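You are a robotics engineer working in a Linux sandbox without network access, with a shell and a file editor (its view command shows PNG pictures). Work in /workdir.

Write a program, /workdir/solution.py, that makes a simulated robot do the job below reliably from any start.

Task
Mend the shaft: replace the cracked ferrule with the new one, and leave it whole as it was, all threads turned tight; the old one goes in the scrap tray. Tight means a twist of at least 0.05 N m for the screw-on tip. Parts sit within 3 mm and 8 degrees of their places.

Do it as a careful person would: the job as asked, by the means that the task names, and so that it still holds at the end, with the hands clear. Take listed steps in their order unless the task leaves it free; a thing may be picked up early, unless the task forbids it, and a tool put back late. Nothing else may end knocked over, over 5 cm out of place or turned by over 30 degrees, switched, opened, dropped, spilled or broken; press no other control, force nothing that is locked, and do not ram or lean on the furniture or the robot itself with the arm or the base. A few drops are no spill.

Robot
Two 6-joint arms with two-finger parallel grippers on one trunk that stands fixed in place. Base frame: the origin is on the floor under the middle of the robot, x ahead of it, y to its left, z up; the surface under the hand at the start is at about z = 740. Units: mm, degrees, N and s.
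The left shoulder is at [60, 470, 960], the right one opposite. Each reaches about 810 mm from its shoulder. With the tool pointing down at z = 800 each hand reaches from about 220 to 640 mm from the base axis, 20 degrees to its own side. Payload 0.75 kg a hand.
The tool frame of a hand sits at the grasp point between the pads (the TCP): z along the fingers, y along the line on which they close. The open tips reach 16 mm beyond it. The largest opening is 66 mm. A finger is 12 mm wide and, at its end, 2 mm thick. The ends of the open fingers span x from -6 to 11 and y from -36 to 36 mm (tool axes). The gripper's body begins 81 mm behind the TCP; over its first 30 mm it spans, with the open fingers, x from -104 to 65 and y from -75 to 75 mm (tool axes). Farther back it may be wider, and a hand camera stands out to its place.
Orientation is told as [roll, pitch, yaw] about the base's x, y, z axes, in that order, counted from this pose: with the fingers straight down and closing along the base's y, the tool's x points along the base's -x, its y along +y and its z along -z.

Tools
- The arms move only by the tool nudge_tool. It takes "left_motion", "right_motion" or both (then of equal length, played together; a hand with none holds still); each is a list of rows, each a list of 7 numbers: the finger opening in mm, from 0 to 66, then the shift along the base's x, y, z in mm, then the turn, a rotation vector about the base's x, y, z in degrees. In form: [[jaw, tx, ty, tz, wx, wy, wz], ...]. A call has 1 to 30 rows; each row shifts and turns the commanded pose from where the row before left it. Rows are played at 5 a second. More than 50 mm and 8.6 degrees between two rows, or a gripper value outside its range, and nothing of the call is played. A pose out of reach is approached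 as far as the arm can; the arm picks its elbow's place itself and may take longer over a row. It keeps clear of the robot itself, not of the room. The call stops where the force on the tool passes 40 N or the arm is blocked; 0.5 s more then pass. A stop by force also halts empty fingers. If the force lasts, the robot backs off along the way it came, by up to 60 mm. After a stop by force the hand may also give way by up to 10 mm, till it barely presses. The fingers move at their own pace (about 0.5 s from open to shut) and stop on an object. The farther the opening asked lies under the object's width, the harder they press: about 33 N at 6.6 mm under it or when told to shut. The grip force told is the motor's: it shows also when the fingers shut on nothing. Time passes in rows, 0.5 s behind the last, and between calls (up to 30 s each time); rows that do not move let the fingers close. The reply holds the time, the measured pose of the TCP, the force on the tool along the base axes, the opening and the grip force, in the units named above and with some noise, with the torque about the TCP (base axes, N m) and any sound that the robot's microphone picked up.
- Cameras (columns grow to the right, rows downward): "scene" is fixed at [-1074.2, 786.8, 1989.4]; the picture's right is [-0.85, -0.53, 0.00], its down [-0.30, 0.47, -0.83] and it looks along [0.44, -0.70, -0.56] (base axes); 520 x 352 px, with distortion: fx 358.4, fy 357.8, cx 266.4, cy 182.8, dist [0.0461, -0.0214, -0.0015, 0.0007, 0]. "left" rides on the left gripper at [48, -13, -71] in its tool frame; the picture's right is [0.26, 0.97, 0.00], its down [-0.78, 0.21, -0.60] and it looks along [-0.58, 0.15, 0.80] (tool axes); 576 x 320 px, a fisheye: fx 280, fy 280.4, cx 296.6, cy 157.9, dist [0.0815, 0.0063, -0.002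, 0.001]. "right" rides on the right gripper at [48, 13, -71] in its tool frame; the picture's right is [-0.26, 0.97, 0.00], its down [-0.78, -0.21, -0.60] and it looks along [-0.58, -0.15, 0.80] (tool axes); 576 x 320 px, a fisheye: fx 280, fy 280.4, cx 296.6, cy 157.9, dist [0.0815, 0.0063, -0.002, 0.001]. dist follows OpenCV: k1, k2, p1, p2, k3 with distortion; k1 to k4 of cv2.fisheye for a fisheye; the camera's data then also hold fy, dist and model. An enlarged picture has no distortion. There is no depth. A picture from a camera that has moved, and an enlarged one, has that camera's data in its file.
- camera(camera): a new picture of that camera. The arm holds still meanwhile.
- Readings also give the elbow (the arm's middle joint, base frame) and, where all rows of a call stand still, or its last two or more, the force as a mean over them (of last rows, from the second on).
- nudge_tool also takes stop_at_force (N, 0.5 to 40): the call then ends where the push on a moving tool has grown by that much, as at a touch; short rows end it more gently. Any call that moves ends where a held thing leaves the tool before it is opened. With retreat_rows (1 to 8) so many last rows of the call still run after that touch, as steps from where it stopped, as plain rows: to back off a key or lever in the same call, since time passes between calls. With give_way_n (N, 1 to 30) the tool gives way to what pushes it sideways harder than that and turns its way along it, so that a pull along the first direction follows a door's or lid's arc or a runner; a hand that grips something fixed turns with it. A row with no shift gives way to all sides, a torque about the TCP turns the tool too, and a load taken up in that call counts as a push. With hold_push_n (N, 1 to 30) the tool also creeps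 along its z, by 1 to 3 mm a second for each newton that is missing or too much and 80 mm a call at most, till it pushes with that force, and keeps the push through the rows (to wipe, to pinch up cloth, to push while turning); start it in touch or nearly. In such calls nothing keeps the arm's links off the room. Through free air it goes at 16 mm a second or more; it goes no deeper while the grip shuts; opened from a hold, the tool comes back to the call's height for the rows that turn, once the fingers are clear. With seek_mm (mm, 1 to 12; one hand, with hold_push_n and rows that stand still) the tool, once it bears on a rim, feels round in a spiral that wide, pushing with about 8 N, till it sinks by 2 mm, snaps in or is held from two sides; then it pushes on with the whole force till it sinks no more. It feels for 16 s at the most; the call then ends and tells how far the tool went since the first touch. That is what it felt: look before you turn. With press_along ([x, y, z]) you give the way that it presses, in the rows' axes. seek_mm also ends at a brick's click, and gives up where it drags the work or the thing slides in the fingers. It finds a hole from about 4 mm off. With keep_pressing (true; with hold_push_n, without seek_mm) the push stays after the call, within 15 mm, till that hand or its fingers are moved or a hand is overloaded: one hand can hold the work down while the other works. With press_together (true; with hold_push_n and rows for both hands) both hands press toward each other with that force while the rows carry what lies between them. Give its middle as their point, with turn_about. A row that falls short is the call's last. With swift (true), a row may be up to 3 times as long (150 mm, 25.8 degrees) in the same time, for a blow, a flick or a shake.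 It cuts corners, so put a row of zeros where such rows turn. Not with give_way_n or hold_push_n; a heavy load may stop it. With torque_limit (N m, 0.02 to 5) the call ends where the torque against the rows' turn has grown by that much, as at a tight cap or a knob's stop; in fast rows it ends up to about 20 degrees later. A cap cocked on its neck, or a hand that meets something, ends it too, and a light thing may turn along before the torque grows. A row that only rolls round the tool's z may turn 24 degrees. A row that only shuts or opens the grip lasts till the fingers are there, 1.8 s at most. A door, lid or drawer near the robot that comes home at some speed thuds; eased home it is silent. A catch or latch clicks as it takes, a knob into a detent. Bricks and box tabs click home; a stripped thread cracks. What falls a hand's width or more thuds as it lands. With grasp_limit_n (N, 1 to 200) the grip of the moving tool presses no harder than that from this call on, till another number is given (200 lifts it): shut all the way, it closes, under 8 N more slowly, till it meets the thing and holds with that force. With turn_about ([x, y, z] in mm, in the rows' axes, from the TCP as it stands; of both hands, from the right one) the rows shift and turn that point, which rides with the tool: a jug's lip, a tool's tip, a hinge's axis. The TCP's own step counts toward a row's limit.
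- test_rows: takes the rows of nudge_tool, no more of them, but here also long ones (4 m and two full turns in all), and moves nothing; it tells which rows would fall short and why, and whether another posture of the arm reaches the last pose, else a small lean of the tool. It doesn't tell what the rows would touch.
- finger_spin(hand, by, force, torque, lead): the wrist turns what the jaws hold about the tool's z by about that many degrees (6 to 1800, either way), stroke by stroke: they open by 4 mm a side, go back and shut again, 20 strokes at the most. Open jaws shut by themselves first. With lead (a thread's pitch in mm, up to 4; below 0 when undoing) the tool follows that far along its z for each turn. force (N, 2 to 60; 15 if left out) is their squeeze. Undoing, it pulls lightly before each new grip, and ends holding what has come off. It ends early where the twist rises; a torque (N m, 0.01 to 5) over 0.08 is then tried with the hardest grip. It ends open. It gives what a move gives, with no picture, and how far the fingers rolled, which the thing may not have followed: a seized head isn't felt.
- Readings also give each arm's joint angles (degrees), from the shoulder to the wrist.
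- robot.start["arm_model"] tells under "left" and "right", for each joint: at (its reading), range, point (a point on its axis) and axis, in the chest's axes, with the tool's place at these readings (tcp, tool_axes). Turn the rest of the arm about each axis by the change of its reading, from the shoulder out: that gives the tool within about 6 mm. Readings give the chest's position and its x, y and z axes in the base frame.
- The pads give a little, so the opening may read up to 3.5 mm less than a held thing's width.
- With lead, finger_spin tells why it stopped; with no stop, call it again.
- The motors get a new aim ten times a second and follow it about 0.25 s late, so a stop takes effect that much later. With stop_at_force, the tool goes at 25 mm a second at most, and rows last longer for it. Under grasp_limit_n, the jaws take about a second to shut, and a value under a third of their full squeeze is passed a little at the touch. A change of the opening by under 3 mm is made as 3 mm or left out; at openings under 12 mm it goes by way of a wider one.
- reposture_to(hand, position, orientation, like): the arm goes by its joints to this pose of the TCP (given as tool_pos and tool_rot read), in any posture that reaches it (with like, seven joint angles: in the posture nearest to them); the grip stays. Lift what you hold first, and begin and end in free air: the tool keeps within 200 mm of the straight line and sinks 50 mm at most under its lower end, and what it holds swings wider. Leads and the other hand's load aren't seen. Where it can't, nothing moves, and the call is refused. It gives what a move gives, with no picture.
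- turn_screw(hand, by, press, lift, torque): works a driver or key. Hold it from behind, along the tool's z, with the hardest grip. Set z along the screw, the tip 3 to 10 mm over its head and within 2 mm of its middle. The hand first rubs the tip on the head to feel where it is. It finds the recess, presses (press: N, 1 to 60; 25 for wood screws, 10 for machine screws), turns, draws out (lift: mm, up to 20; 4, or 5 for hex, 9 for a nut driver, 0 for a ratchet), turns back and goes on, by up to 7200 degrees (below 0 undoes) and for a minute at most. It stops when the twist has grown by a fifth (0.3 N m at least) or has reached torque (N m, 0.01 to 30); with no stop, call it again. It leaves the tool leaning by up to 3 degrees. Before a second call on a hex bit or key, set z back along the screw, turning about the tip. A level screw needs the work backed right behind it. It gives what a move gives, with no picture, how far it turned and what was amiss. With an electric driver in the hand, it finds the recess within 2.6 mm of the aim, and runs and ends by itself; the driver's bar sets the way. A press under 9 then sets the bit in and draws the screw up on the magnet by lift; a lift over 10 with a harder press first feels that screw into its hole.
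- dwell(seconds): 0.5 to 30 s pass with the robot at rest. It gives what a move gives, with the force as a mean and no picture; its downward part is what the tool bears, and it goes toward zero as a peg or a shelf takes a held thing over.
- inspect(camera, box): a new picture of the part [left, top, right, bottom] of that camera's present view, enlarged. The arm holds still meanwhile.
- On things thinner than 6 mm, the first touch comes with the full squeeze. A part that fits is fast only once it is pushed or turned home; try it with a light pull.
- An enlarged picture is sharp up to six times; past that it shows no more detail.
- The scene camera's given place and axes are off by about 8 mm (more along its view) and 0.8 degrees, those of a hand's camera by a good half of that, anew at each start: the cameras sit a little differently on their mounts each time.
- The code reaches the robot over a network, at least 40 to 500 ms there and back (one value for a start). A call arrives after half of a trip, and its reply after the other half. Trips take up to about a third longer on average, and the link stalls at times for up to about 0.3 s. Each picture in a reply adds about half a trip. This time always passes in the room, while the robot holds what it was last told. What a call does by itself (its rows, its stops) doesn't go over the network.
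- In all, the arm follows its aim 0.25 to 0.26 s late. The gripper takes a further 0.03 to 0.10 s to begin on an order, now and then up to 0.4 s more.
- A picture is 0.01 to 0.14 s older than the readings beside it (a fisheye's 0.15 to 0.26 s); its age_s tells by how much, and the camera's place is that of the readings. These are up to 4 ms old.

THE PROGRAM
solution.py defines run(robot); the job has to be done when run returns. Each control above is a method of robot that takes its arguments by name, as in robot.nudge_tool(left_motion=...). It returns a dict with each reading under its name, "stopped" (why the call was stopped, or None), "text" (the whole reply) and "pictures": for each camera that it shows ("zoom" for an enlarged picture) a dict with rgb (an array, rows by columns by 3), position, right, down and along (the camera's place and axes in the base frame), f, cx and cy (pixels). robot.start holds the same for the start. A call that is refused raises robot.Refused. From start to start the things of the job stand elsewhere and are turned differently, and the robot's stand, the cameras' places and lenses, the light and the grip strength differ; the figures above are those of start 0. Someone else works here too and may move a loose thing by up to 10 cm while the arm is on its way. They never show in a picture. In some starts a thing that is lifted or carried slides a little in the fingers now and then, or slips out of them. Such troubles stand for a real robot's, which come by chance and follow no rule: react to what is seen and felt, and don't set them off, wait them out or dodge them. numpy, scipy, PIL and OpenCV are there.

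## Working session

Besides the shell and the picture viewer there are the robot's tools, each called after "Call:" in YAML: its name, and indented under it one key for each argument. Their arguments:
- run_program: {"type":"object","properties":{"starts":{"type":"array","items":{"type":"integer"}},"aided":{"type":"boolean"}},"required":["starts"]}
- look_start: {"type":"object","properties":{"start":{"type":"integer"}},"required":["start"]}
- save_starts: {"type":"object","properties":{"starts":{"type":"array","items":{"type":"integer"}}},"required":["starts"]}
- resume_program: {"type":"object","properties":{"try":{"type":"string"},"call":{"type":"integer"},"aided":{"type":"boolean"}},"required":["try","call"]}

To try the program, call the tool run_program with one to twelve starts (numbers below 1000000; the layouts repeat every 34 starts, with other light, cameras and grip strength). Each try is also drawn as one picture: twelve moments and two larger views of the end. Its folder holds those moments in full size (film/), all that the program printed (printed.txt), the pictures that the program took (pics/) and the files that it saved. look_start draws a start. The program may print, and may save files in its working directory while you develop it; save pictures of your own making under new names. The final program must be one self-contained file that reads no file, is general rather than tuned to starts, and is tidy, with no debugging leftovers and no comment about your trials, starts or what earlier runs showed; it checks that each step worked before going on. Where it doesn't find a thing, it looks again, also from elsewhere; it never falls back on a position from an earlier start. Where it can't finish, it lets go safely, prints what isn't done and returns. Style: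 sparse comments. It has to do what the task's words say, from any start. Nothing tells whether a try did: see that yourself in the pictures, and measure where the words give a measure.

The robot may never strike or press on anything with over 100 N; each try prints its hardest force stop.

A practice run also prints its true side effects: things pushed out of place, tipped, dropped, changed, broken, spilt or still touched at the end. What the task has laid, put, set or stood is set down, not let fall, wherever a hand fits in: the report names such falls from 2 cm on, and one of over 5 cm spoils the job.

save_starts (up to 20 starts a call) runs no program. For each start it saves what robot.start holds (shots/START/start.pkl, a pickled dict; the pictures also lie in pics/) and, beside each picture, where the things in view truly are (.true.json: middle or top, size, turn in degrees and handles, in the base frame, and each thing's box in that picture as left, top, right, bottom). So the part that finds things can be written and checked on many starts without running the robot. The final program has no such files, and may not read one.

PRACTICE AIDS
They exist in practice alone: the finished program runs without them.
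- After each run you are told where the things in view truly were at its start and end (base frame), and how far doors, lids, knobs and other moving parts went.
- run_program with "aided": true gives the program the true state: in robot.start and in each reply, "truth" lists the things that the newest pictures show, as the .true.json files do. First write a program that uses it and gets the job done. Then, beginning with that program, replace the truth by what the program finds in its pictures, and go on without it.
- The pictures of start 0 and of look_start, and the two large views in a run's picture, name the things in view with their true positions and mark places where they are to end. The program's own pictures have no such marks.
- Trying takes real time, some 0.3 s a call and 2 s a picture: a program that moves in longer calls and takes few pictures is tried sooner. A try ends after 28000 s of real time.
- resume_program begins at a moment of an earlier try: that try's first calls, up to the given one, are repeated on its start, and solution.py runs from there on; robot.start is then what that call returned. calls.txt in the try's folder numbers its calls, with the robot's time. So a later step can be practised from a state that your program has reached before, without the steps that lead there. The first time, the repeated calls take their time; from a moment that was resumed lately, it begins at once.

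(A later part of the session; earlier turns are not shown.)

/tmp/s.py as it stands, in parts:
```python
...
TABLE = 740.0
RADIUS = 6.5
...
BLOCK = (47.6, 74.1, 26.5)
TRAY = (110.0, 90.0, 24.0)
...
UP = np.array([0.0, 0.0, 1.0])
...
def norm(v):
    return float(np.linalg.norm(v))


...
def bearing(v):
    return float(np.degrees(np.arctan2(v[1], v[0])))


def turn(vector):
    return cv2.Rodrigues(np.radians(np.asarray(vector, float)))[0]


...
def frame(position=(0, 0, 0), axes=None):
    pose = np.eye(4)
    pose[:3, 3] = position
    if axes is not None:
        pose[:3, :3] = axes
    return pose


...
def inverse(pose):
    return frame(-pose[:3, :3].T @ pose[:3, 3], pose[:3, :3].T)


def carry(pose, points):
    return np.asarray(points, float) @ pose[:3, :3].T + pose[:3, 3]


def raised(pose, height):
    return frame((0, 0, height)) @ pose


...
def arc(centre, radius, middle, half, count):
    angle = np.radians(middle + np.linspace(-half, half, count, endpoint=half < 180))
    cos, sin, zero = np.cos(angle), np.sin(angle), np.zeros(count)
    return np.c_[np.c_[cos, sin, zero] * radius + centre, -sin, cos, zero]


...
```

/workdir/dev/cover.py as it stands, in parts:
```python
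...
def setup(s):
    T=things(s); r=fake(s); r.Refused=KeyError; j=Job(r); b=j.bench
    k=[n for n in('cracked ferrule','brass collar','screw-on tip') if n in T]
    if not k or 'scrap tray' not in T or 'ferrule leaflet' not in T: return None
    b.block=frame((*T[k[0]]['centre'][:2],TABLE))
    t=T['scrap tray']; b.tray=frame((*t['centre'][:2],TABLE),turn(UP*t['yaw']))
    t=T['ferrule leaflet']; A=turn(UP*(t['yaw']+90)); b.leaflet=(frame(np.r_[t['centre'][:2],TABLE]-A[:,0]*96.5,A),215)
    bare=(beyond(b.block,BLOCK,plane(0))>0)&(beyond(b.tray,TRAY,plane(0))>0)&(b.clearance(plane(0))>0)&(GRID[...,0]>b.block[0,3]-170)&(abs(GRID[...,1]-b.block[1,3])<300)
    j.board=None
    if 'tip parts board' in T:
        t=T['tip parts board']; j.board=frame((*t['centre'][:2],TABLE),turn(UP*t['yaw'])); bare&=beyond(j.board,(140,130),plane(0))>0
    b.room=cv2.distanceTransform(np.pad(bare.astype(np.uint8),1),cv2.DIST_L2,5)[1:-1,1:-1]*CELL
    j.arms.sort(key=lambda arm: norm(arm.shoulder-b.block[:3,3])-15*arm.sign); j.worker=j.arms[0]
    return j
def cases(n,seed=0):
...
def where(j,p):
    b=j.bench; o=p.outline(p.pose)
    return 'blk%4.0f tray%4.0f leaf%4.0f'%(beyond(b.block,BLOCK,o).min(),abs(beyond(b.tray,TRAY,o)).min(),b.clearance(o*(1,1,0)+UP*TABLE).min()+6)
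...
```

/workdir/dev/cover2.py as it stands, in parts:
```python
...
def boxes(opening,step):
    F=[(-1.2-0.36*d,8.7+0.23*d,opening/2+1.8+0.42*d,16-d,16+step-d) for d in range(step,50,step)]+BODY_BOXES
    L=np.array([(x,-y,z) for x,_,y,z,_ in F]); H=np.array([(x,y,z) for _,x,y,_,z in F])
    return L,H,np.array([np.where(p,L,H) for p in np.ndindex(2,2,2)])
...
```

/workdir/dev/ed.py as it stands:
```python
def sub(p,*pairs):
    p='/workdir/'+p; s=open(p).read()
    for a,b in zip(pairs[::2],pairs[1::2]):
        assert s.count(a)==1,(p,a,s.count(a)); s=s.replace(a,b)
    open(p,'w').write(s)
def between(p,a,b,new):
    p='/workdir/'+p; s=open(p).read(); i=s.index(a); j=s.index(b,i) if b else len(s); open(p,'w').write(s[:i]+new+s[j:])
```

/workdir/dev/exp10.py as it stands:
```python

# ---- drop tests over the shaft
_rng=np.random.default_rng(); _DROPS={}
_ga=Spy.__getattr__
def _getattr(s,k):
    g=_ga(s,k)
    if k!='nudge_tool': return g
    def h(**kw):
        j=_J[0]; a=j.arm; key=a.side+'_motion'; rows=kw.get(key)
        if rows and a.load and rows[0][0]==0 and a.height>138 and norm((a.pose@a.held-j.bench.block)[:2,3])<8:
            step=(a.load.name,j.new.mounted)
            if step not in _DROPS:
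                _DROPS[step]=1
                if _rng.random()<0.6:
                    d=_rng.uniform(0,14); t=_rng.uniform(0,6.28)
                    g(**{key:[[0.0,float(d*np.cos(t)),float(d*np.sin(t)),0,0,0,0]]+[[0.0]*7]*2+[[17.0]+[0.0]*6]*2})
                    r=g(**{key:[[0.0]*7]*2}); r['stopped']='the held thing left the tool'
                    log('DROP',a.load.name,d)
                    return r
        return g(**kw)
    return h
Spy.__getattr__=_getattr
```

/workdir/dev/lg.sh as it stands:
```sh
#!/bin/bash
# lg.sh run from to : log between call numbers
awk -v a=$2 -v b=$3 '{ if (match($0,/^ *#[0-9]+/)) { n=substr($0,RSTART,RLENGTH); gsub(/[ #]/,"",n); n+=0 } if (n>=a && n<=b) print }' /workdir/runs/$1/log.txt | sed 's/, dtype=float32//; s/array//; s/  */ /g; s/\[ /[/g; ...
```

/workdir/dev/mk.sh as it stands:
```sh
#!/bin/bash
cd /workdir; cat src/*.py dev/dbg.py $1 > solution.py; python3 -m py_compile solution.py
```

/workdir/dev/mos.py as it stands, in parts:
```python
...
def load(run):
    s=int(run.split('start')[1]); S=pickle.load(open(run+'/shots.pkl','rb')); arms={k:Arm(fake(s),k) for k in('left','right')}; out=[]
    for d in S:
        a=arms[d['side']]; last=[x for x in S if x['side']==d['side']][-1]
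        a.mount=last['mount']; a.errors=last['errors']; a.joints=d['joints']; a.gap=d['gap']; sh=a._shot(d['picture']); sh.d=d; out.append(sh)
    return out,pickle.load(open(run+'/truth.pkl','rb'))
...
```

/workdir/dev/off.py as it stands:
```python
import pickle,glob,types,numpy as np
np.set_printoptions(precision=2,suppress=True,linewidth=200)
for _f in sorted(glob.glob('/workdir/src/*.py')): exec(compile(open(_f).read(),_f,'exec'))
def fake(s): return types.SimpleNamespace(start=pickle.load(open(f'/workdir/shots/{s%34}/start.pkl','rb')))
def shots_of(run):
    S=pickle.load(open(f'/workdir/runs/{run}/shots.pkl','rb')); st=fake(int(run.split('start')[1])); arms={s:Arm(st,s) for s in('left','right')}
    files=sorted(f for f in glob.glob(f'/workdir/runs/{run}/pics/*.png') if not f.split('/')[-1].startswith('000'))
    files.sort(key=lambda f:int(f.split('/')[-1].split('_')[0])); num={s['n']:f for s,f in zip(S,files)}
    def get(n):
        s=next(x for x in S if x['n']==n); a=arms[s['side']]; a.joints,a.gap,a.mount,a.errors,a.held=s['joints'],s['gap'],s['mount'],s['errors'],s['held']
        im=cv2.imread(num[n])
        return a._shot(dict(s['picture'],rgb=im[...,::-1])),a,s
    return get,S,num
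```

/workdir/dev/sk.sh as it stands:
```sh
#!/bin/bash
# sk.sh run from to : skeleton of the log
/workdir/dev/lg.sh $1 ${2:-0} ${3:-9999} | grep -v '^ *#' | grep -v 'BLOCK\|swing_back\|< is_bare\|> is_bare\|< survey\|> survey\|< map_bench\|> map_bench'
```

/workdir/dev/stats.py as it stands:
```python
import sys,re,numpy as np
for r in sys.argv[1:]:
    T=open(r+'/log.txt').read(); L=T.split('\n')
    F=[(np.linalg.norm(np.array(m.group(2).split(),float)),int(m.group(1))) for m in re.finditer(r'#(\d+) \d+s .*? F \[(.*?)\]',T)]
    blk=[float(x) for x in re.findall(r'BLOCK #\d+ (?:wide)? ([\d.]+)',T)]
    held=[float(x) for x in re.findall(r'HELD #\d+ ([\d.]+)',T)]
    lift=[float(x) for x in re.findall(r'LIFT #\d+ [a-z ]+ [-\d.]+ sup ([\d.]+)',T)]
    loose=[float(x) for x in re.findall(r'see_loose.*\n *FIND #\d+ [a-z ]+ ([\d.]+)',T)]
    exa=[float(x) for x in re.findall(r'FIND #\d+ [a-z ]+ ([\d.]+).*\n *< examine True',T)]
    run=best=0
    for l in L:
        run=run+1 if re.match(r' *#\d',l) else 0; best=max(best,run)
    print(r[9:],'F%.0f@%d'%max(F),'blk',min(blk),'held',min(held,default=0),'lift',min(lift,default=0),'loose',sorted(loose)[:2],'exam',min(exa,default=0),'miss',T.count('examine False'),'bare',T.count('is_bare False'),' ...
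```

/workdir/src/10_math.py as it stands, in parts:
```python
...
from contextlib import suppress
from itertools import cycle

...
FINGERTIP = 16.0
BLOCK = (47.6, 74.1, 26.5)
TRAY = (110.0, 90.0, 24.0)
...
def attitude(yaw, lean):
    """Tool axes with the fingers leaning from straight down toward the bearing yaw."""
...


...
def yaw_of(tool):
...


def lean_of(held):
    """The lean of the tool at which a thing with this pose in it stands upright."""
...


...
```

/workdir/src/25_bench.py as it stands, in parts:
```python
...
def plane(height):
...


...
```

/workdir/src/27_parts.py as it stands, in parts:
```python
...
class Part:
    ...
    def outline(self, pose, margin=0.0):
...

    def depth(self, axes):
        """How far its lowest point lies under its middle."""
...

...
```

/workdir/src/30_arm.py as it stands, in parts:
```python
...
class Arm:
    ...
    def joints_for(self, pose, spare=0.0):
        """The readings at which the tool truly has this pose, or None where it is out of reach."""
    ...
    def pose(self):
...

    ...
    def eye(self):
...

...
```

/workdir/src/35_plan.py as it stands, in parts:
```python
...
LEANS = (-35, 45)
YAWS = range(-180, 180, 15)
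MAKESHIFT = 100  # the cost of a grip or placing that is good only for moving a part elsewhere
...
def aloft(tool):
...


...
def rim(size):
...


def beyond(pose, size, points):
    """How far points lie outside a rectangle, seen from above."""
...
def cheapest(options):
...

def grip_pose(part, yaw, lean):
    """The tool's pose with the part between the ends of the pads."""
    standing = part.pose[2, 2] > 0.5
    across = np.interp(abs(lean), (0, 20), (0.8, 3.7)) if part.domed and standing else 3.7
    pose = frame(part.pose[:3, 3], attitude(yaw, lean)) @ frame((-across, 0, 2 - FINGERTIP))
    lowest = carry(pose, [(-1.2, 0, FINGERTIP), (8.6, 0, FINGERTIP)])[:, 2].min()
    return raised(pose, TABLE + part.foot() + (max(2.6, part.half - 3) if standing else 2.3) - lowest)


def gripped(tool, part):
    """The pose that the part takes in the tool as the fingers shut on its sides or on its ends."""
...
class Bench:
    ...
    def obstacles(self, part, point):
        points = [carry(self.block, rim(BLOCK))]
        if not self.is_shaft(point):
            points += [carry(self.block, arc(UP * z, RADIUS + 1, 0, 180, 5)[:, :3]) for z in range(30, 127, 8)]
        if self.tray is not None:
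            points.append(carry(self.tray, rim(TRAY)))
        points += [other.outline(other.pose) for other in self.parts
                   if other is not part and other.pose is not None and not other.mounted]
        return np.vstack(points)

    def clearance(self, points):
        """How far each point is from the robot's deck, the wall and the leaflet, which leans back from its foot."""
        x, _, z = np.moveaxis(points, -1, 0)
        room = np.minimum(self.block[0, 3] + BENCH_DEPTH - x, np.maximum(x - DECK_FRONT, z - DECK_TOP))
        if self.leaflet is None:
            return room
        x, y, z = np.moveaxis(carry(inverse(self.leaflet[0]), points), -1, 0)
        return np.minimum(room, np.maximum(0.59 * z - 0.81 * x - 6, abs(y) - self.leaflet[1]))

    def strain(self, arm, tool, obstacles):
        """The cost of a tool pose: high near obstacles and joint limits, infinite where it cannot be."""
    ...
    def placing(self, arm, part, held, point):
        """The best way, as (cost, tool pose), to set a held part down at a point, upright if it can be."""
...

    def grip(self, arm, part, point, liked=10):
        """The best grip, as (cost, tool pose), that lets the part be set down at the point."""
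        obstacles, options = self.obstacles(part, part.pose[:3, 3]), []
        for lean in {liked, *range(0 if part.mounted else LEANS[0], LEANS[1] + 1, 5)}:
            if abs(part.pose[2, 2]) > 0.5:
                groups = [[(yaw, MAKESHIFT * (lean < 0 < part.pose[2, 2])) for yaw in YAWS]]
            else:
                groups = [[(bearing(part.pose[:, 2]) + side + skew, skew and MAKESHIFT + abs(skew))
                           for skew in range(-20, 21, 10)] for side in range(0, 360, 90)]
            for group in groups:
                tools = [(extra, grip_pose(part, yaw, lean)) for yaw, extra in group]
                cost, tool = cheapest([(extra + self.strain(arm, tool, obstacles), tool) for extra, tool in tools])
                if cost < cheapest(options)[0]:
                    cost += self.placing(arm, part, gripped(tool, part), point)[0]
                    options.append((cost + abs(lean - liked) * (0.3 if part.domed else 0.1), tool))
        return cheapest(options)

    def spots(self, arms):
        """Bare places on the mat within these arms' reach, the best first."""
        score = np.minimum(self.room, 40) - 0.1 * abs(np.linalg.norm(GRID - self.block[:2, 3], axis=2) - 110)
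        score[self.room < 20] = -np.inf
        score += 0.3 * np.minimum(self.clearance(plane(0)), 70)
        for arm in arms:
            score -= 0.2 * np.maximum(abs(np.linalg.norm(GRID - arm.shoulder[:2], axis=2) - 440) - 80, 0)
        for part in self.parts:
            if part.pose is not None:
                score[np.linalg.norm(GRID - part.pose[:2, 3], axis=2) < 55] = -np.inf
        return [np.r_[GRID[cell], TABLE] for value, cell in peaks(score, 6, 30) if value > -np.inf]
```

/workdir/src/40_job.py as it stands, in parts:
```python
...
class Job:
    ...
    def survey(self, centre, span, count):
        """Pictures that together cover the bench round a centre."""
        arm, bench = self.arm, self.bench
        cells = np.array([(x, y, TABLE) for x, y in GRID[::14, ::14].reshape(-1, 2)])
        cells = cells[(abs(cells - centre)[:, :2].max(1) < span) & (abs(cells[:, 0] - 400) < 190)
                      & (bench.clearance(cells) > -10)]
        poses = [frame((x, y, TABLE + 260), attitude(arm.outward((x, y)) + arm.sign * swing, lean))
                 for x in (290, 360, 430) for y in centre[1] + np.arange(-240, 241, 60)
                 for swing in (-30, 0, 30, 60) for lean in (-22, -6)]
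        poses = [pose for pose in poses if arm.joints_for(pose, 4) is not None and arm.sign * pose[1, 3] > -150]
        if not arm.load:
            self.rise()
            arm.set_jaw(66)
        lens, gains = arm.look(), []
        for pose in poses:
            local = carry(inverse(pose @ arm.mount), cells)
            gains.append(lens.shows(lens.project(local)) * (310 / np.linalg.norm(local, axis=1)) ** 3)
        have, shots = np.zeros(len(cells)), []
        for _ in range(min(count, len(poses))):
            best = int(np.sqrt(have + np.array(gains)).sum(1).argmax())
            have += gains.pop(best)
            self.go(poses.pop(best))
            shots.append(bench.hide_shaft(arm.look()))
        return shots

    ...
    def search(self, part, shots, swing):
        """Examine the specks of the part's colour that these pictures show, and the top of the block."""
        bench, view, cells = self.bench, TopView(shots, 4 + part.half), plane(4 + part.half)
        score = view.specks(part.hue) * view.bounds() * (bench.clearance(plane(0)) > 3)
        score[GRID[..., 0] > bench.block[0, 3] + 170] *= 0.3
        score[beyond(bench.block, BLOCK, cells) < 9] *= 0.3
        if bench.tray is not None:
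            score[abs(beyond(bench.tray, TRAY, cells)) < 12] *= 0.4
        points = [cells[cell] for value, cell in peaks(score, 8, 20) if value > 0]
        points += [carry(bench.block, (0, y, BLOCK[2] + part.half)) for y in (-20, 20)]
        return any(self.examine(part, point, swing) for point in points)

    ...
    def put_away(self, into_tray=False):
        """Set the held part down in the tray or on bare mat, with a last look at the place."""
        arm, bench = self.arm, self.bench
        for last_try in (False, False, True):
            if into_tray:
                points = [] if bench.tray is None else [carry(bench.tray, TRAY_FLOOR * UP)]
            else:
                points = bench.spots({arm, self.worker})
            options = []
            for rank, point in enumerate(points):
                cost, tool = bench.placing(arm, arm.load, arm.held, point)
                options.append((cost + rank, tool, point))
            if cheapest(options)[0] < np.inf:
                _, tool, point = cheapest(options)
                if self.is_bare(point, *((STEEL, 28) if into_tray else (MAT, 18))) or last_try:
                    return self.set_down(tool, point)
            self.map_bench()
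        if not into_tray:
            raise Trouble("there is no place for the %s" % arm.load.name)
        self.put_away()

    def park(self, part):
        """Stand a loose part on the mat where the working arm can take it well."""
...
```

```bash
cd /workdir && dev/lg.sh 036_start23 444 447 | cut -c1-140; cat > dev/cover3.py <<'EOF'
import sys; sys.path.insert(0,'/workdir/dev')
from cover import *
from cover2 import boxes
REAL=[(3,2,(461,-12),None,0),(19,2,(514,113),None,0),(33,3,(473,-34),None,0),(14,3,(493,-2),None,0),(21,1,(470,-7),-8,0),(14,2,(468,-43),None,0),(21,2,(412,-15),119,0),(19,2,(572,24),None,4),(33,2,(601,-69),49,0),(19,3,(626,127),106,0)]
def real():
    for s,i,xy,y,z in REAL:
        j=setup(s)
        if j is None: continue
        p=j.parts[i]; A=np.eye(3) if y is None else turn(UP*y)@turn((0,90,0)); p.pose=frame((*xy,TABLE+z+p.depth(A)),A); yield s,j,p
def hard(n):
    rng=np.random.default_rng(1)
    for s,j,p in cases(100000,2):
        b=j.bench; o=p.outline(p.pose); d=min(abs(beyond(b.block,BLOCK,o).min())/1.5,abs(beyond(b.tray,TRAY,o)).min(),b.clearance(o*(1,1,0)+UP*TABLE).min()+6)
        if d<10:
            yield s,j,p; n-=1
            if not n: return
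BX={}
def obstacles(j,p,o):
    b=j.bench
    if 'T' not in o: return b.obstacles(p,p.pose[:3,3])
    P=[carry(b.block,rim((47.6,74.1,25)))]+[carry(b.block,arc(UP*z,RADIUS if z<=108 else 2.5,0,180,5)[:,:3]) for z in range(34,115,8)]+[carry(b.tray,rim((107,87,22)))]
    return np.vstack(P)
def feas(j,arm,tool,obs,opening,o):
    b=j.bench
    if arm.joints_for(tool,3) is None or arm.joints_for(aloft(tool) if 'F' not in o else raised(tool,55),2) is None: return False
    L,H,C=BX.get(opening) or BX.setdefault(opening,boxes(opening,2))
    local=carry(inverse(tool),obs)[:,None]
    gap=np.linalg.norm(local-np.clip(local,L,H),axis=2).min(); c=carry(tool,C)
    cl=b.clearance(c)+('L' in o)*(8-0.06*(c[...,2]-TABLE))
    return min(gap,cl.min(),2*(c[:,-5:,2].min()-TABLE))>.2
def ok(j,p,o):
    obs=obstacles(j,p,o); stand=abs(p.pose[2,2])>.5; al=bearing(p.pose[:,2])
    if stand: Y=[(y,13) for y in np.arange(-180,180,7.5 if 'Y' in o else 15)]
    else: Y=[(al+q*90+m,2*p.half if q%2 else 13) for q in (0,2,1,3) for m in (0,-10,10,-20,20)]
    for roll in [0]+[-12,12]*('E' in o)+[-20,20]*('e' in o):
      for dx,dy in ([(0,0)]+[(2.5,0),(-2.5,0)]*('G' in o)+[(0,3),(0,-3)]*('H' in o)):
        for arm in j.arms:
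            for lean in range(-35,66 if 'D' in o else 46,5):
                for y,w in Y:
                    t=grip_pose(p,y,lean)@frame((0,0,14))@frame(axes=turn((roll,0,0)))@frame((0,0,-14))
                    if feas(j,arm,t@frame((dx,dy,0)),obs,w+8 if 'C' in o else 26,o): return True
    return False
if __name__=='__main__':
    opts=sys.argv[2:]; bad={o:0 for o in opts}; n=0; N=int(sys.argv[1])
    for s,j,p in (hard(N) if N else real()):
        if ok(j,p,''):
            if not N: print(s,p.name,'fine')
            continue
        n+=1; R={o:ok(j,p,o) for o in opts}
        for o in opts: bad[o]+=not R[o]
        if not N or not R[opts[-1]]: print(s,p.name,p.pose[:2,3]-j.bench.block[:2,3],'stand' if p.pose[2,2]>.5 else round(bearing(p.pose[:,2])),where(j,p),[o for o in opts if R[o]])
    print(n,bad)
EOF
sed -i "s/if not k or 'scrap tray' not in T or 'ferrule leaflet' not in T: return None/if s==19: T.setdefault('ferrule leaflet',dict(centre=[770,70],yaw=-90))\n    if not k or 'scrap tray' not in T or 'ferrule leaflet' not in T: return None/" dev/cover.py
(timeout 560 python3 dev/cover3.py 0 L T Y E Ee G H C D F LT LTY LTG LTE LTC LTEG LTEeGCY > /tmp/o1 &  timeout 560 python3 dev/cover3.py 150 L T Y E G C LT LTY LTG LTE LTC LTEG > /tmp/o2; wait; cat /tmp/o1 /tmp/o2)
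```

```text
 #444 724s r [-50.98 18.55 153.97] y58 l4.0 F [2.24 3.6 -0.22] M [-0.07, 0.05, 0.01] g 49.8 0.1 
 FIND #445 new ferrule 0.93 [318.95 -57.28 752.2] tilt 0.0 col1 cr0 ERR [0.23 0.83 2.2] tilt 0 yaw -88.0
 < examine True
DRAG new ferrule lean 30 rel None way 0 touch -0.54 moved -0.96 aside 0.26 tilt 0
> locate new ferrule
 > examine new ferrule [318.95 -57.28 752.2] 0
 FIND #446 new ferrule 0.93 [318.84 -57.46 752.51] tilt 0.0 col1 cr0 ERR [0.13 0.66 2.51] tilt 0 yaw -88.0
 < examine True
> pick new ferrule [326.13 -57.46 766.9]
 TROUBLE a place is out of the right arm's reach
> recover None
 #447 726s r [-50.98 18.55 154.17] y58 l4.1 F [1.24 2.21 -0.79] M [0.05, -0.03, 0.02] g 29.6 0.1 
3 collar [ 33. -17.] stand blk   3 tray  71 leaf 131 ['LTEeGCY']
19 collar [36.  8.] stand blk   6 tray   0 leaf 124 []
33 tip [45. 11.] stand blk  15 tray  72 leaf 102 ['Y', 'E', 'Ee', 'H', 'C', 'LTY', 'LTE', 'LTC', 'LTEG', 'LTEeGCY']
14 tip [65. 43.] stand blk  35 tray 144 leaf   1 ['L', 'LT', 'LTY', 'LTG', 'LTE', 'LTC', 'LTEG', 'LTEeGCY']
21 new ferrule fine
14 collar [40.  2.] stand blk  10 tray  96 leaf  20 ['LTE', 'LTEG', 'LTEeGCY']
21 collar [ 34. -20.] 119 blk   3 tray  58 leaf 107 ['E', 'Ee', 'LTE', 'LTEG', 'LTEeGCY']
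19 collar fine
33 collar [173. -24.] 49 blk 142 tray 186 leaf   2 ['L', 'E', 'Ee', 'LT', 'LTY', 'LTG', 'LTE', 'LTC', 'LTEG', 'LTEeGCY']
19 tip fine
7 {'L': 5, 'T': 7, 'Y': 6, 'E': 4, 'Ee': 4, 'G': 7, 'H': 6, 'C': 6, 'D': 7, 'F': 7, 'LT': 5, 'LTY': 4, 'LTG': 5, 'LTE': 2, 'LTC': 4, 'LTEG': 2, 'LTEeGCY': 1}
0 collar [43.88 -1.46] 40 blk  13 tray 118 leaf  45 []
27 new ferrule [ 45.65 -29.24] 51 blk  11 tray  75 leaf  40 []
15 collar [-75.31 -76.93] stand blk  45 tray   4 leaf 184 []
14 tip [39.66 24.53] 46 blk   7 tray 115 leaf  19 []
24 {'L': 15, 'T': 24, 'Y': 23, 'E': 16, 'G': 18, 'C': 21, 'LT': 15, 'LTY': 15, 'LTG': 11, 'LTE': 8, 'LTC': 10, 'LTEG': 4}
```

```bash
cd /workdir && dev/sk.sh 035_start19 255 275 | cut -c1-170 | tail -22; grep MAP runs/035_start19/log.txt | sed 's/  */ /g'
```

```text
 MAP tray (([564.5, 42.]), 'ERR [7.46 -2.21 -12.] tilt 0 yaw -93.0', 82) [669.44 57.85]
 > search collar .. 0
 > examine collar [572. 19.5 748.] 0
 FIND #274 collar 0.9 [570.18 18.34 746.86] tilt 0.0 col1 cr0 ERR [0.25 0.19 -1.14] tilt 180 yaw 164.0
 < examine True
 < search True
 > park collar
 TROUBLE no hand can get at the collar
> recover collar
 MAP tray (array([564.5, 40.5]), 'ERR [ 7.46 -3.71 -12. ] tilt 0 yaw -93.0', 82) [672.22 84.4 ]
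 MAP tray (array([564.5, 40.5]), 'ERR [ 7.46 -3.71 -12. ] tilt 0 yaw -93.0', -90) [669.74 56.58]
 MAP tray (array([563., 42.]), 'ERR [ 5.96 -2.21 -12. ] tilt 0 yaw -93.0', 82) [669.21 58.4 ]
 MAP tray (array([564.5, 42. ]), 'ERR [ 7.46 -2.21 -12. ] tilt 0 yaw -93.0', 82) [669.44 57.85]
```

```bash
cd /workdir && cat > /tmp/e.py <<'EOF'
import sys; sys.path.insert(0,'/workdir/dev')
from ed import *
between('src/35_plan.py','    def grip(self, arm, part, point, liked=10):','    def spots(', '''    def grip(self, arm, part, point, liked=10, roll=0):
        """The best grip, as (cost, tool pose), that lets the part be set down at the point."""
        obstacles, options = self.obstacles(part, part.pose[:3, 3]), []
        for lean in {liked, *range(0 if part.mounted else LEANS[0], LEANS[1] + 1, 5)}:
            if abs(part.pose[2, 2]) > 0.5:
                groups = [[(yaw, MAKESHIFT * (lean < 0 < part.pose[2, 2])) for yaw in YAWS]]
            else:
                groups = [[(bearing(part.pose[:, 2]) + side + skew, skew and MAKESHIFT + abs(skew))
                           for skew in range(-20, 21, 10)] for side in range(0, 360, 90)]
            for group in groups:
                tools = [(extra, grip_pose(part, yaw, lean, roll)) for yaw, extra in group]
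                cost, tool = cheapest([(extra + self.strain(arm, tool, obstacles), tool) for extra, tool in tools])
                if cost < cheapest(options)[0]:
                    cost += self.placing(arm, part, gripped(tool, part), point)[0]
                    options.append((cost + abs(lean - liked) * (0.3 if part.domed else 0.1), tool))
        return cheapest(options)

''')
sub('src/35_plan.py',
"def grip_pose(part, yaw, lean):","def grip_pose(part, yaw, lean, roll=0):",
"    pose = frame(part.pose[:3, 3], attitude(yaw, lean)) @ frame((-across, 0, 2 - FINGERTIP))\n    lowest = carry(pose, [(-1.2, 0, FINGERTIP), (8.6, 0, FINGERTIP)])[:, 2].min()\n",
"    pose = frame(part.pose[:3, 3], attitude(yaw, lean) @ turn((roll, 0, 0))) @ frame((-across, 0, 2 - FINGERTIP))\n    lowest = carry(pose, [(-1.2, 0, FINGERTIP), (8.6, 0, FINGERTIP)])[:, 2].min() - abs(roll) / 10\n",
"range(30, 127, 8)","range(30, 119, 8)",
"0.59 * z - 0.81 * x - 6","0.53 * z - 0.81 * x + 2",
"np.minimum(self.clearance(plane(0)), 70)","np.minimum(self.clearance(plane(0)), 78)")
sub('src/10_math.py',"BLOCK = (47.6, 74.1, 26.5)","BLOCK = (47.6, 74.1, 25.0)")
sub('src/40_job.py',
"(bench.clearance(cells) > -10)","(bench.clearance(cells) > -2)",
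"(bench.clearance(plane(0)) > 3)","(bench.clearance(plane(0)) > 4)",
'''        options = []
        for arm in self.arms:
            for spot in self.bench.spots({arm, self.worker})[:3]:
                cost, tool = self.bench.grip(arm, part, spot)
                options.append((cost + 15 * (arm is not self.worker), tool, arm))
''','''        options = []
        for arm in self.arms:
            for spot, roll in product(self.bench.spots({arm, self.worker})[:3], (0, -12, 12)):
                cost, tool = self.bench.grip(arm, part, spot, roll=roll)
                options.append((cost + 15 * (arm is not self.worker) + MAKESHIFT * bool(roll), tool, arm))
''')
sub('src/10_math.py',"from itertools import cycle","from itertools import cycle, product")
EOF
python3 /tmp/e.py; awk 'length>120' src/*.py
cat > dev/cover4.py <<'EOF'
import sys; sys.path.insert(0,'/workdir/dev')
from cover3 import *
def plan(j,p):
    out=[]
    j.use=lambda arm:setattr(j,'arm',arm); j.pick=lambda part,tool:out.append(tool); j.put_away=lambda:None
    t=time.time()
    try: j.park(p)
    except Trouble as e: return str(e)
    T=out[0]; return '%s y%.0f l%.0f r%.0f %.1fs'%(j.arm.side,yaw_of(T),lean_of(inverse(T)),np.degrees(np.arcsin(T[2,1])),time.time()-t)
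for s,j,p in real(): print(s,p.name,'stand' if p.pose[2,2]>.5 else round(bearing(p.pose[:,2])),where(j,p),plan(j,p))
EOF
python3 dev/cover4.py
```

```text
3 collar stand blk   3 tray  71 leaf 139 no hand can get at the collar
19 collar stand blk   6 tray   0 leaf 132 no hand can get at the collar
33 tip stand blk  15 tray  72 leaf 110 right y163 l10 r-12 1.1s
14 tip stand blk  35 tray 144 leaf   9 left y11 l20 r-11 0.9s
21 new ferrule -8 blk  57 tray  56 leaf  64 left y-98 l35 r0 3.9s
14 collar stand blk  10 tray  96 leaf  28 right y-165 l-0 r-12 1.1s
21 collar 119 blk   3 tray  58 leaf 115 right y7 l-10 r12 1.4s
19 collar stand blk  64 tray  23 leaf  85 left y-15 l35 r0 0.9s
33 collar 49 blk 142 tray 186 leaf  10 right y49 l40 r0 1.4s
19 tip 106 blk 116 tray  18 leaf  40 left y-74 l45 r0 1.5s
```

```bash
cd /workdir && dev/mk.sh dev/exp10.py
```

```text
(no output)
```

Call:
run_program:
  starts: [14,21,19,33]
  aided: true

```text
start 14: the program ran to its end; ended at 1564 s after 795 calls; force stops 0; side effects: none; picture: runs/037_start14/film.png
truly, at the start (base frame, mm): new ferrule middle [308.0, 164.0, 759.0], turned 66.0 degrees; brass collar middle [428.0, -45.0, 844.0], turned -90.0 degrees; screw-on tip middle [428.0, -45.0, 854.0], turned -90.0 degrees; cracked ferrule middle [428.0, -45.0, 830.0], turned -90.0 degrees; scrap top [345.0, -153.0, 744.0], turned -121.0 degrees; tip parts board middle [315.0, 111.0, 747.0], turned -62.0 degrees; scrap tray middle [345.0, -153.0, 752.0], turned -121.0 degrees; ferrule leaflet middle [600.0, 81.0, 873.0], turned -92.0 degrees; green tip tin middle [388.0, 350.0, 749.0], turned -90.0 degrees; card box right front ear middle [311.0, 452.0, 741.0], turned to -0.0 degrees (shut 90.0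, open 0.0); card box right side middle [401.0, 452.0, 741.0], turned to 0.0 degrees (shut 90.0, open 0.0)
truly, at the end (base frame, mm): new ferrule middle [428.0, -45.0, 830.0], turned -41.0 degrees; brass collar middle [428.0, -44.0, 844.0], turned -178.0 degrees; cracked ferrule middle [346.0, -153.0, 754.0], turned -166.0 degrees; scrap top [345.0, -152.0, 744.0], turned -121.0 degrees; green tip tin middle [388.0, 350.0, 749.0], turned -90.0 degrees; scrap tray middle [345.0, -152.0, 752.0], turned -121.0 degrees
truly, parts that move: card box right front ear turns from 90 (shut) to 0 (open) degrees: -0 at the start, -0 to -0 on the way, -0 at the end; card box right side turns from 90 (shut) to 0 (open) degrees: 0 at the start, 0 to 0 on the way, 0 at the end; card box right back ear turns from 90 (shut) to 0 (open) degrees: 0 at the start, 0 to 0 on the way, 0 at the end; card box wall top turns from 90 (shut) to 0 (open) degrees: -0 at the start, -0 to -0 on the way, -0 at the end; card box inner wall turns from 90 (shut) to 0 (open) degrees: 0 at the start, 0 to 0 on the way, 0 at the end; card box front wall turns from 90 (shut) to 0 (open) degrees: -0 at the start, -0 to -0 on the way, -0 at the end; card box left front ear turns from 90 (shut) to 0 (open) degrees: -0 at the start, -0 to -0 on the way, -0 at the end; card box back wall turns from 90 (shut) to 0 (open) degrees: -0 at the start, -0 to -0 on the way, -0 at the end
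#182 trouble: the collar slipped out of the fingers
#241 trouble: the cracked ferrule slipped out of the fingers
#306 trouble: the new ferrule slipped out of the fingers
#472 trouble: the collar is no longer where it was
#522 trouble: the collar slipped out of the fingers
The shaft is mended and the cracked ferrule is in the scrap tray.
calls 795 sim 1564.3 cpu 63

start 21: the program ran to its end; ended at 1342 s after 719 calls; force stops 0; side effects: none; picture: runs/037_start21/film.png
truly, at the start (base frame, mm): new ferrule middle [369.0, 180.0, 759.0], turned -143.0 degrees; brass collar middle [378.0, 5.0, 844.0], turned -90.0 degrees; screw-on tip middle [378.0, 5.0, 854.0], turned -90.0 degrees; cracked ferrule middle [378.0, 5.0, 830.0], turned -90.0 degrees; scrap top [390.0, -142.0, 744.0], turned -77.0 degrees; tip parts board middle [384.0, 189.0, 747.0], turned -124.0 degrees; scrap tray middle [390.0, -142.0, 752.0], turned -77.0 degrees; green tip tin middle [338.0, 400.0, 749.0], turned -90.0 degrees; ferrule leaflet middle [643.0, 32.0, 873.0], turned -79.0 degrees; card box right side middle [352.0, 502.0, 741.0], turned to 0.0 degrees (shut 90.0, open 0.0); card box right back ear middle [439.0, 502.0, 741.0], turned to 0.0 degrees (shut 90.0, open 0.0); card box right front ear middle [261.0, 502.0, 741.0], turned to -0.0 degrees (shut 90.0, open 0.0)
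truly, at the end (base frame, mm): new ferrule middle [378.0, 5.0, 830.0], turned -157.0 degrees; brass collar middle [378.0, 5.0, 844.0], turned -94.0 degrees; screw-on tip middle [378.0, 5.0, 854.0], turned 5.0 degrees; cracked ferrule middle [394.0, -148.0, 754.0], turned -63.0 degrees; scrap top [390.0, -142.0, 744.0], turned -77.0 degrees; green tip tin middle [338.0, 400.0, 749.0], turned -90.0 degrees; card box right front ear middle [261.0, 502.0, 741.0], turned to -0.0 degrees (shut 90.0, open 0.0); card box right side middle [352.0, 502.0, 741.0], turned to 0.0 degrees (shut 90.0, open 0.0); card box front wall middle [263.0, 610.0, 741.0], turned to -0.0 degrees (shut 90.0, open 0.0); card box wall top middle [238.0, 610.0, 741.0], turned to -0.0 degrees (shut 90.0, open 0.0); card box inner wall middle [214.0, 610.0, 741.0], turned to 0.0 degrees (shut 90.0, open 0.0); card box middle [352.0, 610.0, 741.0], turned -90.0 degrees; tip parts board middle [384.0, 189.0, 747.0], turned -124.0 degrees; card box back wall middle [440.0, 610.0, 741.0], turned to -0.0 degrees (shut 90.0, open 0.0); card box right lid wing middle [525.0, 512.0, 741.0], turned to 0.0 degrees (shut 90.0, open 0.0); scrap tray middle [390.0, -142.0, 752.0], turned -77.0 degrees
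truly, parts that move: card box right side turns from 90 (shut) to 0 (open) degrees: 0 at the start, 0 to 0 on the way, 0 at the end; card box right back ear turns from 90 (shut) to 0 (open) degrees: 0 at the start, 0 to 0 on the way, 0 at the end; card box right front ear turns from 90 (shut) to 0 (open) degrees: -0 at the start, -0 to -0 on the way, -0 at the end; card box right lid wing turns from 90 (shut) to 0 (open) degrees: 0 at the start, 0 to 0 on the way, 0 at the end; card box back wall turns from 90 (shut) to 0 (open) degrees: -0 at the start, -0 to -0 on the way, -0 at the end; card box front wall turns from 90 (shut) to 0 (open) degrees: -0 at the start, -0 to -0 on the way, -0 at the end; card box wall top turns from 90 (shut) to 0 (open) degrees: -0 at the start, -0 to -0 on the way, -0 at the end; card box inner wall turns from 90 (shut) to 0 (open) degrees: 0 at the start, 0 to 0 on the way, 0 at the end
#159 trouble: the tip slipped out of the fingers
#311 trouble: the collar slipped out of the fingers
#325 trouble: the left arm stopped: it fell short
#342 trouble: the left arm stopped: it fell short
#426 trouble: the tip slipped out of the fingers
The shaft is mended and the cracked ferrule is in the scrap tray.
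calls 719 sim 1341.6 cpu 74

start 19: the program ran to its end; ended at 1198 s after 715 calls; force stops 0; side effects: none; picture: runs/037_start19/film.png
truly, at the start (base frame, mm): new ferrule middle [306.0, 59.0, 750.0], turned -54.0 degrees; brass collar middle [478.0, 105.0, 844.0], turned -90.0 degrees; screw-on tip middle [478.0, 105.0, 854.0], turned -90.0 degrees; cracked ferrule middle [478.0, 105.0, 830.0], turned -90.0 degrees; scrap top [559.0, 50.0, 744.0], turned -93.0 degrees; tip parts board middle [443.0, 244.0, 747.0], turned -80.0 degrees; green tip tin middle [438.0, 500.0, 749.0], turned -90.0 degrees; scrap tray middle [559.0, 50.0, 752.0], turned -93.0 degrees
truly, at the end (base frame, mm): new ferrule middle [478.0, 105.0, 830.0], turned -79.0 degrees; brass collar middle [478.0, 104.0, 844.0], turned -92.0 degrees; screw-on tip middle [478.0, 105.0, 854.0], turned 171.0 degrees; cracked ferrule middle [564.0, 44.0, 754.0], turned 39.0 degrees; scrap top [559.0, 50.0, 744.0], turned -93.0 degrees; green tip tin middle [438.0, 500.0, 749.0], turned -90.0 degrees; card box right front ear middle [361.0, 602.0, 741.0], turned to -0.0 degrees (shut 90.0, open 0.0); tip parts board middle [445.0, 254.0, 747.0], turned -82.0 degrees; card box right side middle [452.0, 602.0, 741.0], turned to 0.0 degrees (shut 90.0, open 0.0); card box inner wall middle [314.0, 710.0, 741.0], turned to 0.0 degrees (shut 90.0, open 0.0); card box wall top middle [338.0, 710.0, 741.0], turned to -0.0 degrees (shut 90.0, open 0.0); card box front wall middle [363.0, 710.0, 741.0], turned to -0.0 degrees (shut 90.0, open 0.0); card box right back ear middle [539.0, 602.0, 741.0], turned to 0.0 degrees (shut 90.0, open 0.0)
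truly, parts that move: card box right front ear turns from 90 (shut) to 0 (open) degrees: -0 at the start, -0 to -0 on the way, -0 at the end; card box right side turns from 90 (shut) to 0 (open) degrees: 0 at the start, 0 to 0 on the way, 0 at the end; card box right back ear turns from 90 (shut) to 0 (open) degrees: 0 at the start, 0 to 0 on the way, 0 at the end; card box right lid wing turns from 90 (shut) to 0 (open) degrees: 0 at the start, 0 to 0 on the way, 0 at the end; card box back wall turns from 90 (shut) to 0 (open) degrees: -0 at the start, -0 to -0 on the way, -0 at the end; card box lid turns from 90 (shut) to 0 (open) degrees: -0 at the start, -0 to -0 on the way, -0 at the end; card box lid flap turns from 90 (shut) to 0 (open) degrees: 0 at the start, 0 to 0 on the way, 0 at the end; card box inner wall turns from 90 (shut) to 0 (open) degrees: 0 at the start, 0 to 0 on the way, 0 at the end
#160 trouble: the cracked ferrule slipped out of the fingers
#288 trouble: the new ferrule slipped out of the fingers
#473 trouble: the tip slipped out of the fingers
The shaft is mended and the cracked ferrule is in the scrap tray.
calls 715 sim 1197.7 cpu 82

start 33: the program ran to its end; ended at 2115 s after 1236 calls; force stops 0; side effects: fr tip on the floor; picture: runs/037_start33/film.png
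truly, at the start (base frame, mm): new ferrule middle [432.0, 77.0, 759.0], turned -54.0 degrees; screw-on tip middle [428.0, -45.0, 854.0], turned -90.0 degrees; cracked ferrule middle [428.0, -45.0, 830.0], turned -90.0 degrees; scrap top [338.0, -47.0, 744.0], turned -165.0 degrees; tip parts board middle [388.0, 127.0, 747.0], turned -96.0 degrees; scrap tray middle [338.0, -47.0, 752.0], turned -165.0 degrees; green tip tin middle [388.0, 350.0, 749.0], turned -90.0 degrees; ferrule leaflet middle [701.0, -12.0, 873.0], turned -83.0 degrees; card box right front ear middle [311.0, 452.0, 741.0], turned to -0.0 degrees (shut 90.0, open 0.0); card box right side middle [401.0, 452.0, 741.0], turned to 0.0 degrees (shut 90.0, open 0.0)
truly, at the end (base frame, mm): new ferrule middle [428.0, -45.0, 830.0], turned -179.0 degrees; brass collar middle [428.0, -45.0, 844.0], turned -90.0 degrees; cracked ferrule middle [337.0, -46.0, 754.0], turned -74.0 degrees; scrap top [338.0, -47.0, 744.0], turned -165.0 degrees; card box right front ear middle [311.0, 452.0, 741.0], turned to -0.0 degrees (shut 90.0, open 0.0); green tip tin middle [388.0, 350.0, 749.0], turned -90.0 degrees; card box right side middle [401.0, 452.0, 741.0], turned to 0.0 degrees (shut 90.0, open 0.0); card box inner wall middle [264.0, 560.0, 741.0], turned to 0.0 degrees (shut 90.0, open 0.0); card box wall top middle [288.0, 560.0, 741.0], turned to -0.0 degrees (shut 90.0, open 0.0); card box front wall middle [313.0, 560.0, 741.0], turned to -0.0 degrees (shut 90.0, open 0.0); card box middle [402.0, 560.0, 741.0], turned -90.0 degrees; card box right back ear middle [489.0, 452.0, 741.0], turned to 0.0 degrees (shut 90.0, open 0.0); card box back wall middle [490.0, 560.0, 741.0], turned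 to -0.0 degrees (shut 90.0, open 0.0); card box left side middle [402.0, 668.0, 741.0], turned to 0.0 degrees (shut 90.0, open 0.0); card box right lid wing middle [575.0, 462.0, 741.0], turned to 0.0 degrees (shut 90.0, open 0.0)
truly, parts that move: card box right front ear turns from 90 (shut) to 0 (open) degrees: -0 at the start, -0 to -0 on the way, -0 at the end; card box right side turns from 90 (shut) to 0 (open) degrees: 0 at the start, 0 to 0 on the way, 0 at the end; card box right back ear turns from 90 (shut) to 0 (open) degrees: 0 at the start, 0 to 0 on the way, 0 at the end; card box wall top turns from 90 (shut) to 0 (open) degrees: -0 at the start, -0 to -0 on the way, -0 at the end; card box inner wall turns from 90 (shut) to 0 (open) degrees: 0 at the start, 0 to 0 on the way, 0 at the end; card box front wall turns from 90 (shut) to 0 (open) degrees: -0 at the start, -0 to -0 on the way, -0 at the end; card box left front ear turns from 90 (shut) to 0 (open) degrees: -0 at the start, -0 to -0 on the way, -0 at the end; card box back wall turns from 90 (shut) to 0 (open) degrees: -0 at the start, -0 to -0 on the way, -0 at the end
#147 trouble: the tip slipped out of the fingers
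#186 trouble: the collar slipped out of the fingers
#281 trouble: the new ferrule slipped out of the fingers
#555 trouble: the tip slipped out of the fingers
#690 trouble: the tip was not found
#827 trouble: the tip was not found
#963 trouble: the tip was not found
#1099 trouble: the tip was not found
#1234 trouble: the tip was not found
Stopped: the tip was not found. Not done: screw the tip on tight, check the scrap tray.
calls 1236 sim 2114.8 cpu 140
```

```bash
cd /workdir; python3 dev/stats.py runs/037_*; dev/sk.sh 037_start14 780 800 | tail -8 | cut -c1-150; echo; dev/sk.sh 037_start14 464 480 | cut -c1-150 | head -20; echo; dev/lg.sh 037_start21 322 326 | cut -c1-330; grep -h "#325 " runs/037_start21/log.txt | cut -c100-400
```

```text
start14 F12@271 blk 0.19 held 0.72 lift 0.82 loose [0.05, 0.76] exam 0.74 miss 12 bare 0 run 9 low ['-1.2', '0.4', '-0.7', '0.6', '0.0', '0.8', '-0.1', '-2.5'] chk ['0.1', '0.1', '-0.2', '-0.3']
start19 F22@394 blk 0.77 held 0.6 lift 0.72 loose [0.7, 0.72] exam 0.8 miss 0 bare 0 run 19 low ['-0.9', '-0.4', '0.5', '-0.5', '0.7', '1.4', '-1.1', '-0.3', '-1.8'] chk ['0.2', '0.2', '-0.5']
start21 F12@143 blk 0.68 held 0.69 lift 0.81 loose [0.84, 0.85] exam 0.76 miss 0 bare 0 run 9 low ['0.2', '-0.2', '5.7', '-1.1', '-0.0', '-1.4', '-0.6', '-2.3', '0.0'] chk ['0.1', '0.0', '0.0', '-0.3']
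start33 F8@868 blk 0.76 held 0.63 lift 0.76 loose [0.76, 0.79] exam 0.81 miss 154 bare 0 run 15 low ['0.4', '0.8', '2.4', '0.5', '1.7', '-0.0', '0.2', '1.0'] chk ['0.1', '-0.3']
 MAP tray (([356. , -166.5]), 'ERR [2.02 -0.87 -12.] tilt 0 yaw -121.0', 60) [512.48 74.31]
 > locate cracked ferrule
 > examine cracked ferrule [355.92 -166.61 755.34] 0
 FIND #793 cracked ferrule 0.83 [355.88 -166.66 755.09] tilt 0.0 col1 cr1 ERR [0.9 -0.03 1.09] tilt 0 yaw -166.0
 < examine True
> leave
TRIM [([0.02, 0.06, -0.08, -0. , -0.1 , -0.05]), array([-0.06, 0.01, 0.11, -0.25, -0.4 , -0.09])]

 > locate collar
 > examine collar [260.24 -11.86 744.89] 0
 FIND #469 collar 0.79 [260.12 -12.01 743.6] tilt 0.0 col1 cr0 ERR [-0.25 -1.01 -0.4] tilt 180 yaw -2.0
 < examine True
 > pick collar [260.15 -12.06 759.88]
 > see_loose collar
 FIND #472 collar 0.05 [267.21 -11.45 743.83] tilt 0.0 col0 cr0 ERR [29.55 73.64 -0.17] tilt 179 yaw -2.0
 TROUBLE the collar is no longer where it was
> recover collar
 > check_shaft collar
 LIFT #478 collar None sup 0.21 col0 cr1 ERR [201.85 38.79 100.] tilt 180 yaw -2.0
 LIFT #481 collar None sup 0.21 col0 cr1 ERR [201.85 38.79 100.] tilt 180 yaw -2.0
> fit collar
 > fetch collar [436.56 -58.31 840.] ..
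 > locate collar
 > examine collar [260.12 -12.01 743.6] 0

 #322 593s l [-59.08 -14.76 154.63] y-168 l-29.7 F [0.15 -0.96 0.89] M [0.05, 0.02, 0.08] g 26.6 0.0 
 #323 596s l [-57.32 -15.61 54.78] y-168 l-30.0 F [0.1 -0.9 1.4] M [0.06, 0.02, 0.06] g 26.6 0.0 
 > see_loose tip
 FIND #324 tip 0.85 [339.23 8.99 745.22] tilt 90.0 col1 cr0 ERR [0.62 0.23 -1.78] tilt 90 yaw -79.0
 #325 597s l [-56.07 -15.85 49.] y-168 l-30.0 F [0. -1. 0.9] M [0.04, 0.05, 0.09] g 26.6 0.1 left hand out of reach, approached as far as the arm can: row 2 (row 2: the arm would meet the robot's body
 TROUBLE the left arm stopped: it fell short
> recover tip
 #326 598s l [-56.16 -15.89 46.73] y-168 l-29.9 F [0.16 -0.8 0.57] M [0.08, 0.05, 0.03] g 29.4 0.0 
0.1 left hand out of reach, approached as far as the arm can: row 2 (row 2: the arm would meet the robot's body; short by 5.0 mm and 0.0 degrees)
```

View /workdir/runs/037_start14/film.png

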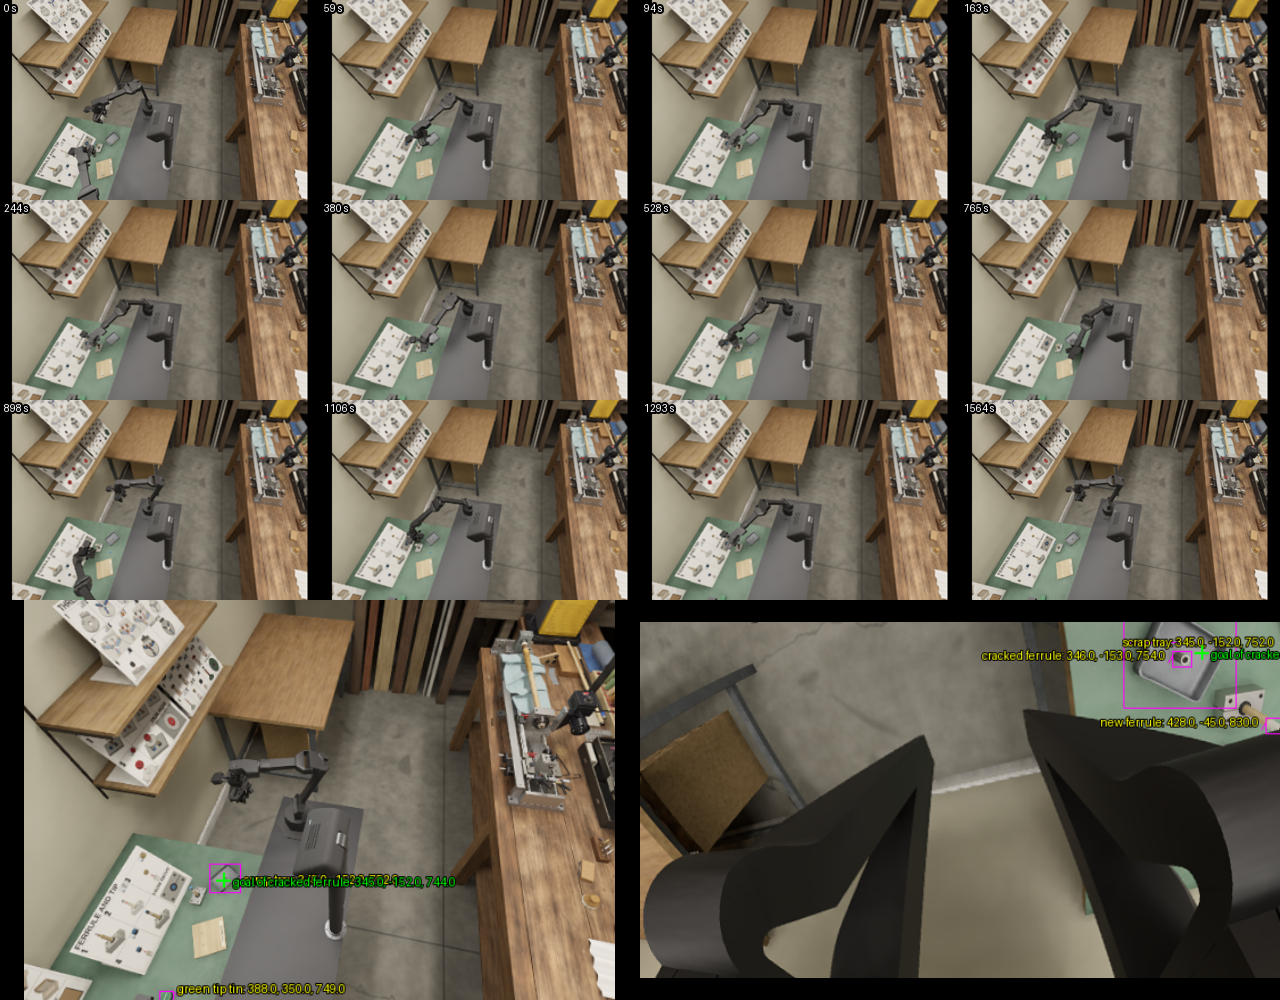

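```bash
cd /workdir && grep "LIFT" runs/037_start14/log.txt | tail -1; grep -n -B3 -A2 -E "BLOCK #[0-9]+ +(wide )?0\.[0-5]" runs/037_start14/log.txt | sed 's/  */ /g' | cut -c1-150; grep -c "" runs/037_start19/log.txt; python3 - <<'EOF'
import pickle
S=pickle.load(open('/workdir/runs/037_start19/shots.pkl','rb')); last=None
for s in S:
    t=s['truth'].get('tip parts board')
    if t and t['centre']!=last: print(s['n'],t['centre']); last=t['centre']
EOF
```

```text
  LIFT #777 tip -0.31 sup 0.86 col1 cr0 ERR [ 0.    0.   -0.31] tilt 0 yaw -96.0
617- > learn
618- #429 877s l [ -4.07 29.17 173.46] y-55 l13.8 F [-3.27 3.82 -0.62] M [-0.06, -0.03, 0.01] g 40.0 0.0 
619- MOUNT True [ 46.43 -12.47 -72.03 -31.4 -23.97 72.28]
620: BLOCK #432 wide 0.19 [ -7.55 -19.05 27.38 -17.52 -3.06 0.64]
621- #433 883s l [-31.78 24.26 173.48] y-20 l17.8 F [ 3.72 -6.23 0.57] M [0.06, 0.07, 0.03] g 40.0 0.1 
622- MOUNT True [ 46.57 -12.77 -71.8 -31.63 -23.96 72.17]
1022
3 [443.0, 244.0, 747.0]
526 [445.0, 254.0, 747.0]
```

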